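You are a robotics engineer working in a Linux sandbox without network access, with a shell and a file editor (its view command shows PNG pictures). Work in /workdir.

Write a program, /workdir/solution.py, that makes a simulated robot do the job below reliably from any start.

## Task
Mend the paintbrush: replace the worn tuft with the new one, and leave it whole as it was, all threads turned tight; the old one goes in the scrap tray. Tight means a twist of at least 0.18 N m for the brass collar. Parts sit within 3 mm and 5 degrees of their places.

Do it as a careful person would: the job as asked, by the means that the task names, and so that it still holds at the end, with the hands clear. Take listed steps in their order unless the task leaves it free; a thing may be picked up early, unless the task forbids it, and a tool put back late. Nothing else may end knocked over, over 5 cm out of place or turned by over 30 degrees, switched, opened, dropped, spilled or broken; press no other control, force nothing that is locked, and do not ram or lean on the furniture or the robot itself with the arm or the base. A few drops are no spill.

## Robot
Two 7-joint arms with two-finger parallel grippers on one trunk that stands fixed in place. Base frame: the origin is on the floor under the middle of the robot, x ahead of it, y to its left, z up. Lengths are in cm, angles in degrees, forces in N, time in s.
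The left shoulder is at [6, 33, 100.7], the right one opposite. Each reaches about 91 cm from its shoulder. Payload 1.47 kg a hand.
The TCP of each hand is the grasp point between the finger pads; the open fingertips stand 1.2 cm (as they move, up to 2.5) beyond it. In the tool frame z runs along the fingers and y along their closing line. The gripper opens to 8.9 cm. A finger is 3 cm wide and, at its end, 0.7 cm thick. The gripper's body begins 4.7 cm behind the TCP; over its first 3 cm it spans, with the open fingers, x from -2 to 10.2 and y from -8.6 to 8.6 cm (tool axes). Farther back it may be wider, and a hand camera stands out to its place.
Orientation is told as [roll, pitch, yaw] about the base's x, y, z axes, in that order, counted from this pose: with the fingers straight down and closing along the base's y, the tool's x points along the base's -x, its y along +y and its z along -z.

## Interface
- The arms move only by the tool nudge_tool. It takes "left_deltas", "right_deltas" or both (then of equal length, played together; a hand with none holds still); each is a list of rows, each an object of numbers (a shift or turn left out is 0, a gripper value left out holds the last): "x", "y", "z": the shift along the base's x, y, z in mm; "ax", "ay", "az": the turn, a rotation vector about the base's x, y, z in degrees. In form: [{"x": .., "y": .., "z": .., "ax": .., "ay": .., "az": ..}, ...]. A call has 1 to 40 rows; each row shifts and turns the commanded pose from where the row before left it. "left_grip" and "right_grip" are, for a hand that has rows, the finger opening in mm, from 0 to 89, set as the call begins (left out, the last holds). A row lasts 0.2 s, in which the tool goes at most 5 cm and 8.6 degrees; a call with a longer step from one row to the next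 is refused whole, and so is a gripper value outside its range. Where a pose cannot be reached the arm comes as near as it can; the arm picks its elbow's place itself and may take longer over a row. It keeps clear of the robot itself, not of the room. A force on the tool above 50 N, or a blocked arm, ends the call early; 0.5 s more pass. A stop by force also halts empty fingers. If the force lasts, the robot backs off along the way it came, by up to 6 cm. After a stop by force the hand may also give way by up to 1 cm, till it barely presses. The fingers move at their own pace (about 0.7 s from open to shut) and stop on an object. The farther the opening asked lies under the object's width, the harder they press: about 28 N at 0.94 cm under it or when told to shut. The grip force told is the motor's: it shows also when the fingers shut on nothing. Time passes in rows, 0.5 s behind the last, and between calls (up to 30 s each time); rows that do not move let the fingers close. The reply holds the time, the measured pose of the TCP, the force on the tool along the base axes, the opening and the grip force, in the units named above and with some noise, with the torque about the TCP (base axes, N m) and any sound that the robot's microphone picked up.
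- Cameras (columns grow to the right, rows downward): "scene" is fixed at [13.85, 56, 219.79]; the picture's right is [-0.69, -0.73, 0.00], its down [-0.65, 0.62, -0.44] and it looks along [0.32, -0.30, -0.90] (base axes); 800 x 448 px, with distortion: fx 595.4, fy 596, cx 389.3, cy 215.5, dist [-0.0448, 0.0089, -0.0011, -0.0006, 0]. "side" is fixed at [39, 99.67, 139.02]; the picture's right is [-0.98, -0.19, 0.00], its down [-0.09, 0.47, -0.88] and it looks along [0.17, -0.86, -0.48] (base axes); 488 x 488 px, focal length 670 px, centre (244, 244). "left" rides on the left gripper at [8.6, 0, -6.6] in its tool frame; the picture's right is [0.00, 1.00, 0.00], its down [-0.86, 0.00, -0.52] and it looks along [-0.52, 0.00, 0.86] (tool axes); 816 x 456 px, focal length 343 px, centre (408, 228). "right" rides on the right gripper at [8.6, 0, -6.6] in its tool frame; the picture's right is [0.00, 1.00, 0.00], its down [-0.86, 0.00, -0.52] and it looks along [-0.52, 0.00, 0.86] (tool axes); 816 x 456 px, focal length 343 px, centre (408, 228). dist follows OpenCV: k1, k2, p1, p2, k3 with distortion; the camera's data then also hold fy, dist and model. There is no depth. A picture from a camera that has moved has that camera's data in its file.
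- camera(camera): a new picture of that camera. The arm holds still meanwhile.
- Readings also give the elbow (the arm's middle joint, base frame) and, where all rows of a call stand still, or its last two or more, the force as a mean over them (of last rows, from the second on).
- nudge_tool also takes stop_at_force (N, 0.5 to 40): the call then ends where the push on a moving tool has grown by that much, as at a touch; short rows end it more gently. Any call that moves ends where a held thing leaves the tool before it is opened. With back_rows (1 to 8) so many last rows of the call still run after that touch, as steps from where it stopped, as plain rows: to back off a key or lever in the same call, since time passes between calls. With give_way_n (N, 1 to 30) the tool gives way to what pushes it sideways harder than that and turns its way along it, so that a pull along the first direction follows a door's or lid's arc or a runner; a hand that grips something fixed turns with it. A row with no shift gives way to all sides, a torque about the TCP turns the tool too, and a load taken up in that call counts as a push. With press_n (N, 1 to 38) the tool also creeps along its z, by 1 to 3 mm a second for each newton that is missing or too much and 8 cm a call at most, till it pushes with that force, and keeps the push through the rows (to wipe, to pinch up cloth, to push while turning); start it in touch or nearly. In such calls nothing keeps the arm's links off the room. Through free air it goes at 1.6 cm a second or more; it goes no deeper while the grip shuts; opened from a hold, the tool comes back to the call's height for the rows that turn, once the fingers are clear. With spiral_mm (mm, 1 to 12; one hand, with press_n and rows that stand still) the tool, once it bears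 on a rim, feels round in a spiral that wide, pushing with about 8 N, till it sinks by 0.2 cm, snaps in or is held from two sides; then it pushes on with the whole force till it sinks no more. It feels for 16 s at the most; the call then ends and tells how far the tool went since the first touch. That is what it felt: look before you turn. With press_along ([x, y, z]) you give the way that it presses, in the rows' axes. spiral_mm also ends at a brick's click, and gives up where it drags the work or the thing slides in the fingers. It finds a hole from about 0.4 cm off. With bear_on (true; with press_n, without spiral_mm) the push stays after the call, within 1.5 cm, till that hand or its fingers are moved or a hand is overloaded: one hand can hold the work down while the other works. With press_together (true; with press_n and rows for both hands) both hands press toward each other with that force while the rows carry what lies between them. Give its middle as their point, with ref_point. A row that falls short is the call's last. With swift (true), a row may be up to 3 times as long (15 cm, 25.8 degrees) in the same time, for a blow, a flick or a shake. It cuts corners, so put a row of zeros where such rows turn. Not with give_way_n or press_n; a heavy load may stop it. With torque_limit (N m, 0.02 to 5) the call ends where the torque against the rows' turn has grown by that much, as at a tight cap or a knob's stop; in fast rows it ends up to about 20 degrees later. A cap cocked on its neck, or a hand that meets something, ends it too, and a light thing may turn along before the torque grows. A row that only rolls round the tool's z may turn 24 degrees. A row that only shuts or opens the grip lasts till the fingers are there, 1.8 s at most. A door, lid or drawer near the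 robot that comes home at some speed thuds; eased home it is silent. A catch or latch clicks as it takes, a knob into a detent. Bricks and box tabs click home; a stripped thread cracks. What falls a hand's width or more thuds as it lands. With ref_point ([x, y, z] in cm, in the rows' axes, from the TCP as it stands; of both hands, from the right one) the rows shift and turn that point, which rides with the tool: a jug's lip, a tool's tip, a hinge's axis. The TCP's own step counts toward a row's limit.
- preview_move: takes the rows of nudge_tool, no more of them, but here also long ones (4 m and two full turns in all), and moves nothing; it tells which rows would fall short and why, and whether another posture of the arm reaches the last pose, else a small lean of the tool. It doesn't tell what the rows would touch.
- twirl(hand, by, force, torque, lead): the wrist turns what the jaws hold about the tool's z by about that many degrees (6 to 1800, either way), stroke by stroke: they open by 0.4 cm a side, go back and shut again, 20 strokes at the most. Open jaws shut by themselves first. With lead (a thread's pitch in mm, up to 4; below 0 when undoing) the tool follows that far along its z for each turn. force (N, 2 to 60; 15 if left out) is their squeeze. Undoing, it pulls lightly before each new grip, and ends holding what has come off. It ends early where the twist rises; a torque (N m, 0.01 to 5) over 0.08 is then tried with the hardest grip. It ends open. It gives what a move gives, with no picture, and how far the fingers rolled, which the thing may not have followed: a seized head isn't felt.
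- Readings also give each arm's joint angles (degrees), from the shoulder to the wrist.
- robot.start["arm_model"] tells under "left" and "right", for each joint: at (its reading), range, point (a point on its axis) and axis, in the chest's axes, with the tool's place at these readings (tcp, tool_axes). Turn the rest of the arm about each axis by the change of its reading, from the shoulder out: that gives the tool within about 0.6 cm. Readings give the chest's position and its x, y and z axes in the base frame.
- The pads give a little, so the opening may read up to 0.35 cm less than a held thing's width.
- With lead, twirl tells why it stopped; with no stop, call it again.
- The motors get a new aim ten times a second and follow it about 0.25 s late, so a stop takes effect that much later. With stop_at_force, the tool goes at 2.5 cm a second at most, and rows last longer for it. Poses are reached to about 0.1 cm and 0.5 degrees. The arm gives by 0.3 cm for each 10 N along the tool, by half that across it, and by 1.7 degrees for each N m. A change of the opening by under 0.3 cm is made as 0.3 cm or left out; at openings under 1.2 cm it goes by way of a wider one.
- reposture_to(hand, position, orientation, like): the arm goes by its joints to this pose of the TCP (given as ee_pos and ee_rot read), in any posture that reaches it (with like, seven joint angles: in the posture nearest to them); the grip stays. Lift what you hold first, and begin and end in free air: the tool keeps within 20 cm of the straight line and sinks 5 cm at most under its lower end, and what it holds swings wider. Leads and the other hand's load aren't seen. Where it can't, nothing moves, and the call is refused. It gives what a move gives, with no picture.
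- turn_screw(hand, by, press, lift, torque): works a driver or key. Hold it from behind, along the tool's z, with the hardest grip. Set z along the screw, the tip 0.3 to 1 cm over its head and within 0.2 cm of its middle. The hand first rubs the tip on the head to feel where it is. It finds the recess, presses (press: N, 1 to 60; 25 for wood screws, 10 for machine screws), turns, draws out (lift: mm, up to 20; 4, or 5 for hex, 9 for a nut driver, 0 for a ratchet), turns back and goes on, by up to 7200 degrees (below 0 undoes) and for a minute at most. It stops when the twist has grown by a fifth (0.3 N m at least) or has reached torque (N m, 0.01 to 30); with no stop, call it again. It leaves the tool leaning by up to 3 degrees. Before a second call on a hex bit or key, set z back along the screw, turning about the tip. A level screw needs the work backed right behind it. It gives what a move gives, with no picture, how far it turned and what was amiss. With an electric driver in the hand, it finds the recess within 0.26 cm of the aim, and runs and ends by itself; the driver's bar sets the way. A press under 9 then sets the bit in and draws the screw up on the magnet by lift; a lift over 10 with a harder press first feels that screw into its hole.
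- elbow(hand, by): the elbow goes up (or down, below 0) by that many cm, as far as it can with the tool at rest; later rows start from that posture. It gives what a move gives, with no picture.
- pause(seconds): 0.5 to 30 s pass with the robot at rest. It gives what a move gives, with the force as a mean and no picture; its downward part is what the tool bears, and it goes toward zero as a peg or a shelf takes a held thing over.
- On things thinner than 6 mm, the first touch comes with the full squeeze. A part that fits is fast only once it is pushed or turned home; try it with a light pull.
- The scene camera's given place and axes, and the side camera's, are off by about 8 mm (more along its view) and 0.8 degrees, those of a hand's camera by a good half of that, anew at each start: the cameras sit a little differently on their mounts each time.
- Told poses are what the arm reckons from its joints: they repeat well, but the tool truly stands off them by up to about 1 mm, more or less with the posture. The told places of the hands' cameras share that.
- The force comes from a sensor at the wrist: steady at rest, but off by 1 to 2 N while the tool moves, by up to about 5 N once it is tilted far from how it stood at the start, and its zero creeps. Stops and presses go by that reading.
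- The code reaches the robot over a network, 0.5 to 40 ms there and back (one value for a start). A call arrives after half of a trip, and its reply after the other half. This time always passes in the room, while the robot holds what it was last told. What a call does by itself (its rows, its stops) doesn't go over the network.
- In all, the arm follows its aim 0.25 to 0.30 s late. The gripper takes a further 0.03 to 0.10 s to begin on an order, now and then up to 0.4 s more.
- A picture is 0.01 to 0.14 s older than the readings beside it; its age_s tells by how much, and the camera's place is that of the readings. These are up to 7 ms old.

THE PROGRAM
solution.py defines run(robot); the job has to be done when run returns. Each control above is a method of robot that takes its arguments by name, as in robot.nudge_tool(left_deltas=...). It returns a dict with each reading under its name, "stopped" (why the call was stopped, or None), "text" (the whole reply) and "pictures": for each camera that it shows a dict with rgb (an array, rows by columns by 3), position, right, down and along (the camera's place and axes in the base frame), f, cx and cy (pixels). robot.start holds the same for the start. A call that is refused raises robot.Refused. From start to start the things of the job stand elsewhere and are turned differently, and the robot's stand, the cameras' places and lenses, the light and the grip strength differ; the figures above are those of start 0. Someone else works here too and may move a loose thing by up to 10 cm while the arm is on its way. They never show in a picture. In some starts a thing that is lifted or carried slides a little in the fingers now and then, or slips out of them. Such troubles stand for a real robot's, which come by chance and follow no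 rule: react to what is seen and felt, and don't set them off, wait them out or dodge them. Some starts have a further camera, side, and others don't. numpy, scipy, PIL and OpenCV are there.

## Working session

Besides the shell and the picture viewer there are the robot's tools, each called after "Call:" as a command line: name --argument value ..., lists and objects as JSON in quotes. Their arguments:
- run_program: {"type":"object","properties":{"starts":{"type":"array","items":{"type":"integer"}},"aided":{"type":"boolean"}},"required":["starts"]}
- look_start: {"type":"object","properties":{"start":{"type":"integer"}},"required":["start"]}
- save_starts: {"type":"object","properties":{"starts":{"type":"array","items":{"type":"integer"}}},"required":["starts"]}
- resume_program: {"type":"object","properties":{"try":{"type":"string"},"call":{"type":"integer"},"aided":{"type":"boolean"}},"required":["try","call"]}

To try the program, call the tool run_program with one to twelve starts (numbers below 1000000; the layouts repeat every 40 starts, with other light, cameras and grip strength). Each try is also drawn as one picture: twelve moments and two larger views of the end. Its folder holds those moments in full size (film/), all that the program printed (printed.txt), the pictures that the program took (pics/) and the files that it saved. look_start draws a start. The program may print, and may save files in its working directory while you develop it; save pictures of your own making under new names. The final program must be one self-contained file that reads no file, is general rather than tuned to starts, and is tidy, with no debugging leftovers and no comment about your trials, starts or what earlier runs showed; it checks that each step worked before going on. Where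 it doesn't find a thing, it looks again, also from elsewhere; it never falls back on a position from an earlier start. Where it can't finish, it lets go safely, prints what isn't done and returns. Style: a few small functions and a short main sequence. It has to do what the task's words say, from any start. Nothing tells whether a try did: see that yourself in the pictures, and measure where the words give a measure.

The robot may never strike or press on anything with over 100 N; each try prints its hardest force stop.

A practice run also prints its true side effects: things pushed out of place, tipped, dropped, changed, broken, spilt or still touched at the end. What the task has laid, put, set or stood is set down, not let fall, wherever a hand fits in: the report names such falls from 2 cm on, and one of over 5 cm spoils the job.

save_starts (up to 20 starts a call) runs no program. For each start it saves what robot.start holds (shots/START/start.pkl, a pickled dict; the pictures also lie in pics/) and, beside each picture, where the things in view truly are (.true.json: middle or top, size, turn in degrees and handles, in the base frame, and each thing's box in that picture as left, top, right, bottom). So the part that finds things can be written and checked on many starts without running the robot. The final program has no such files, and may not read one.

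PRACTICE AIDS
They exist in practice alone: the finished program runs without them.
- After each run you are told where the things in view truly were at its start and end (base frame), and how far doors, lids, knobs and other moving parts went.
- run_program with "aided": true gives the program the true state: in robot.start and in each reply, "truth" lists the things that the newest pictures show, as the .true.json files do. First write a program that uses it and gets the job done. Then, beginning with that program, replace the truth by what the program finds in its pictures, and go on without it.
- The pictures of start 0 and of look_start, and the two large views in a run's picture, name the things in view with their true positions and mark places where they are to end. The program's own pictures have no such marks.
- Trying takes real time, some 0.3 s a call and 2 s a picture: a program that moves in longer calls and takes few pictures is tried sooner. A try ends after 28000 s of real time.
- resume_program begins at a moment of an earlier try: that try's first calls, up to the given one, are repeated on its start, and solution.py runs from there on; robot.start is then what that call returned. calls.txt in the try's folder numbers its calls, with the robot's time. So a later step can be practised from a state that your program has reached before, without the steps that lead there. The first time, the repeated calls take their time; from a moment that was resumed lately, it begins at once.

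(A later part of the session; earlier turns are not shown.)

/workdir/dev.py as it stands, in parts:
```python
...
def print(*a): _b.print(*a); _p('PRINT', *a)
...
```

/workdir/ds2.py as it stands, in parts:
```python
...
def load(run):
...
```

```bash
cd /workdir && python - <<'EOF'
import glob,os,cv2,numpy as np,json
def pics(r): return [f for f in sorted(glob.glob(r+'/pics/*.png')) if not os.path.basename(f).startswith('000')]
for r in 'runs/060_start2088','runs/059_start2071':
    print(r)
    for i,f in enumerate(pics(r)):
        j=json.load(open(f[:-4]+'.json')); print(i,os.path.basename(f)[:-4],np.round(j['position']).astype(int).tolist(),end='; ')
    print()
EOF
```

```text
runs/060_start2088
0 003_left [42, 21, 111]; 1 004_right [42, -21, 111]; 2 008_right [52, -3, 102]; 3 011_right [59, 13, 102]; 4 013_right [73, 4, 102]; 5 016_right [75, -12, 102]; 6 019_right [56, -3, 102]; 7 028_right [45, -4, 102]; 8 039_right [46, -4, 102]; 9 041_right [57, -3, 102]; 10 049_right [57, -2, 94]; 11 051_right [74, -6, 94]; 12 116_right [57, -2, 98]; 13 120_right [44, 7, 102]; 14 129_right [44, 7, 102]; 15 132_right [57, -3, 102]; 16 141_right [46, -5, 102]; 17 150_right [46, -5, 102]; 18 154_left [52, -3, 102]; 19 156_left [55, -17, 102]; 20 158_left [70, -9, 102]; 21 160_left [73, 6, 102]; 22 165_left [55, -4, 101]; 23 178_left [59, 10, 101]; 24 186_left [59, 10, 101]; 25 189_right [58, -21, 102]; 26 193_right [58, -21, 92]; 27 204_right [56, -3, 102]; 28 213_right [57, -3, 102]; 29 215_right [46, -5, 102]; 30 221_right [46, -5, 85]; 31 229_right [57, -3, 102]; 32 238_right [57, -3, 102]; 33 240_right [44, 7, 102]; 34 243_right [44, 7, 86]; 35 252_right [44, 3, 102]; 36 254_right [56, 12, 102]; 37 257_right [60, -8, 102]; 38 259_right [71, 4, 102]; 39 261_right [58, 17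, 102]; 40 263_right [47, 3, 102]; 41 265_right [60, 13, 102]; 42 271_right [60, 13, 86]; 43 282_right [57, -3, 102]; 44 288_right [57, -3, 102]; 45 290_right [57, -3, 102]; 46 369_right [45, -4, 102]; 47 376_right [46, -4, 86]; 48 387_right [57, -3, 102]; 49 395_right [56, -3, 102]; 
runs/059_start2071
0 003_left [42, 21, 111]; 1 004_right [42, -21, 111]; 2 008_left [47, 1, 102]; 3 011_left [53, -14, 102]; 4 013_left [69, -7, 102]; 5 016_left [72, 9, 102]; 6 019_left [51, 1, 102]; 7 028_left [40, -4, 102]; 8 036_left [40, -4, 102]; 9 038_left [51, 1, 102]; 10 045_left [51, 0, 94]; 11 047_left [68, 2, 94]; 12 113_left [68, 3, 97]; 13 118_left [50, -16, 102]; 14 126_left [50, -16, 102]; 15 129_left [51, 1, 102]; 16 136_left [41, -16, 102]; 17 144_left [41, -16, 102]; 18 146_left [51, 1, 102]; 19 157_left [54, 5, 102]; 20 163_left [54, 5, 102]; 21 166_right [47, 0, 102]; 22 168_right [53, 16, 102]; 23 171_right [69, 9, 102]; 24 173_right [72, -6, 102]; 25 175_right [61, -19, 102]; 26 181_right [61, -19, 92]; 27 189_right [62, -19, 102]; 28 192_right [76, -16, 102]; 29 194_right [65, -34, 102]; 30 196_right [81, -27, 102]; 31 199_right [74, -10, 102]; 32 201_right [58, -18, 102]; 33 203_right [71, -13, 102]; 34 206_right [71, -13, 92]; 35 218_right [51, 1, 102]; 36 226_left [51, 1, 102]; 37 228_left [41, -16, 102]; 38 234_left [41, -16, 85]; 39 242_left [51, 1, 102]; 40 250_left [51, 1, 102]; 41 252_left [50, -16, 102]; 42 255_left [50, -16, 86]; 43 264_left [51, 1, 102]; 44 272_left [51, 1, 102]; 45 274_left [51, 1, 102]; 46 360_left [40, -4, 102]; 47 364_left [40, -5, 86]; 48 372_left [51, 1, 102]; 49 380_left [51, 1, 102]; 
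```

```bash
cd /workdir && python - <<'EOF'
import glob,os,cv2,numpy as np
def tile(f,t):
    im=cv2.resize(cv2.rotate(cv2.imread(f),cv2.ROTATE_180),(490,274)); cv2.putText(im,t,(5,22),0,0.7,(0,255,0),2); return im
a=[tile(f'runs/060_start2088/pics/{n}_right.png','2088 '+n) for n in ('240','243','252','265')]
b=[tile(f'runs/059_start2071/pics/{n}_right.png','2071 '+n) for n in ('175','181','189','203')]
cv2.imwrite('s060.png',np.vstack([np.hstack(a),np.hstack(b)]))
ims=[]
for r in sorted(glob.glob('runs/060_*')):
    f=sorted(glob.glob(r+'/pics/*left.png')+glob.glob(r+'/pics/*right.png'))[-1]
    im=cv2.rotate(cv2.imread(f),cv2.ROTATE_180)[110:390,258:558].copy()
    cv2.putText(im,r[-4:],(5,25),0,0.8,(0,255,0),2); ims.append(im)
cv2.imwrite('s060last.png',np.vstack([np.hstack(ims[:5]),np.hstack(ims[5:])]))
EOF
sed -n '243,253p' runs/060_start2088/calls.txt; grep -h "Trying" runs/05[789]*/printed.txt runs/060*/printed.txt | sort | uniq -c; md5sum solution.py runs/060_start2089/solution.py runs/057_start2050/solution.py
```

```text
243 398.7 s camera
244 399.6 s nudge_tool
245 403.8 s nudge_tool
246 404.7 s nudge_tool
247 406.5 s nudge_tool
248 407.2 s nudge_tool
249 407.2 s camera
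250 408.2 s nudge_tool
251 408.3 s camera
252 409.6 s nudge_tool
253 410.4 s nudge_tool
      1 Trying again: the brass collar is not squarely between the fingers.
      1 Trying again: the brass collar is not where it was.
      1 Trying again: the brass collar slipped out.
      1 Trying again: the clamp ring is not where it was.
      1 Trying again: the new tuft is not where it was.
      1 Trying again: the new tuft slipped out.
      5 Trying again: the twine bridle is not where it was.
      1 Trying again: the twine bridle slipped out.
99ca675285fecc3e15eca48df368a7bc  solution.py
99ca675285fecc3e15eca48df368a7bc  runs/060_start2089/solution.py
99ca675285fecc3e15eca48df368a7bc  runs/057_start2050/solution.py
```

View /workdir/s060.png

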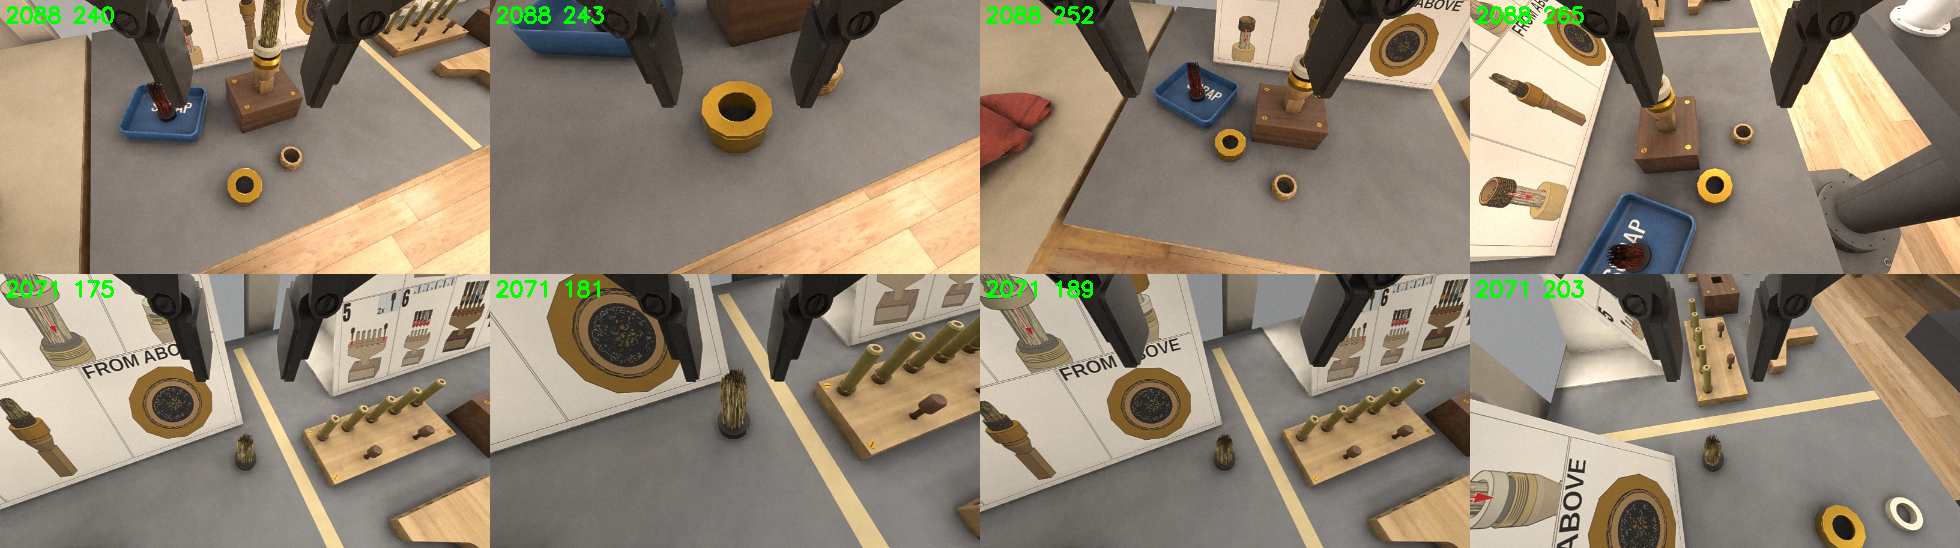

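View /workdir/s060last.png

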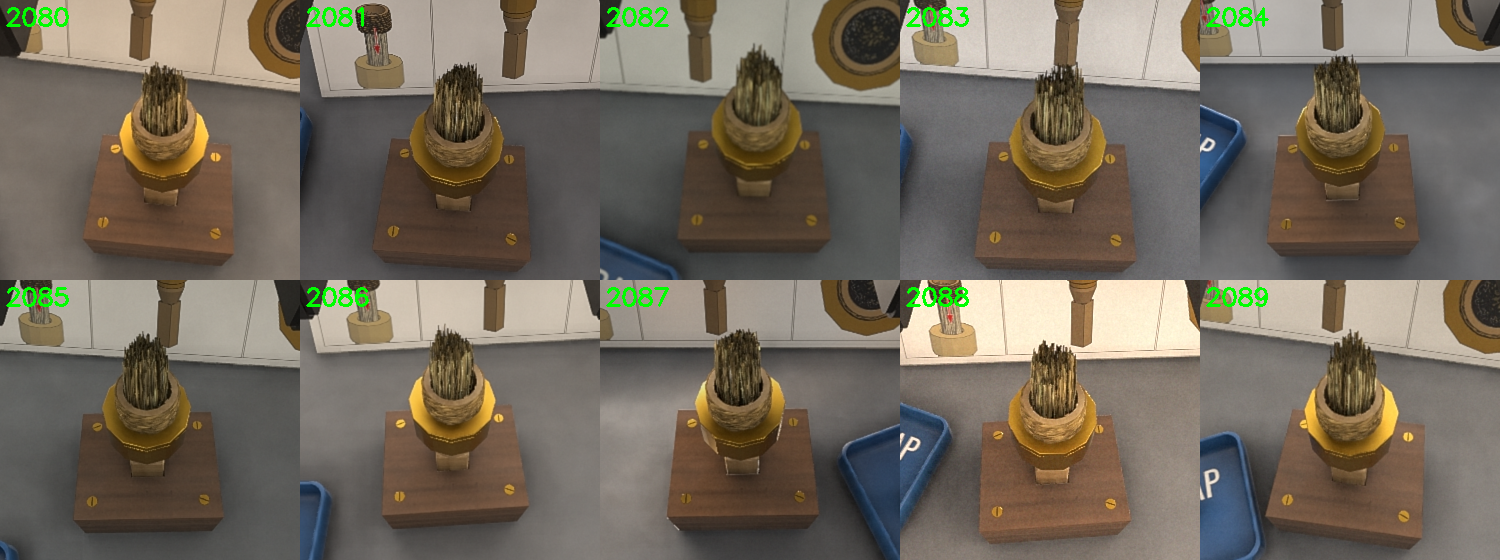

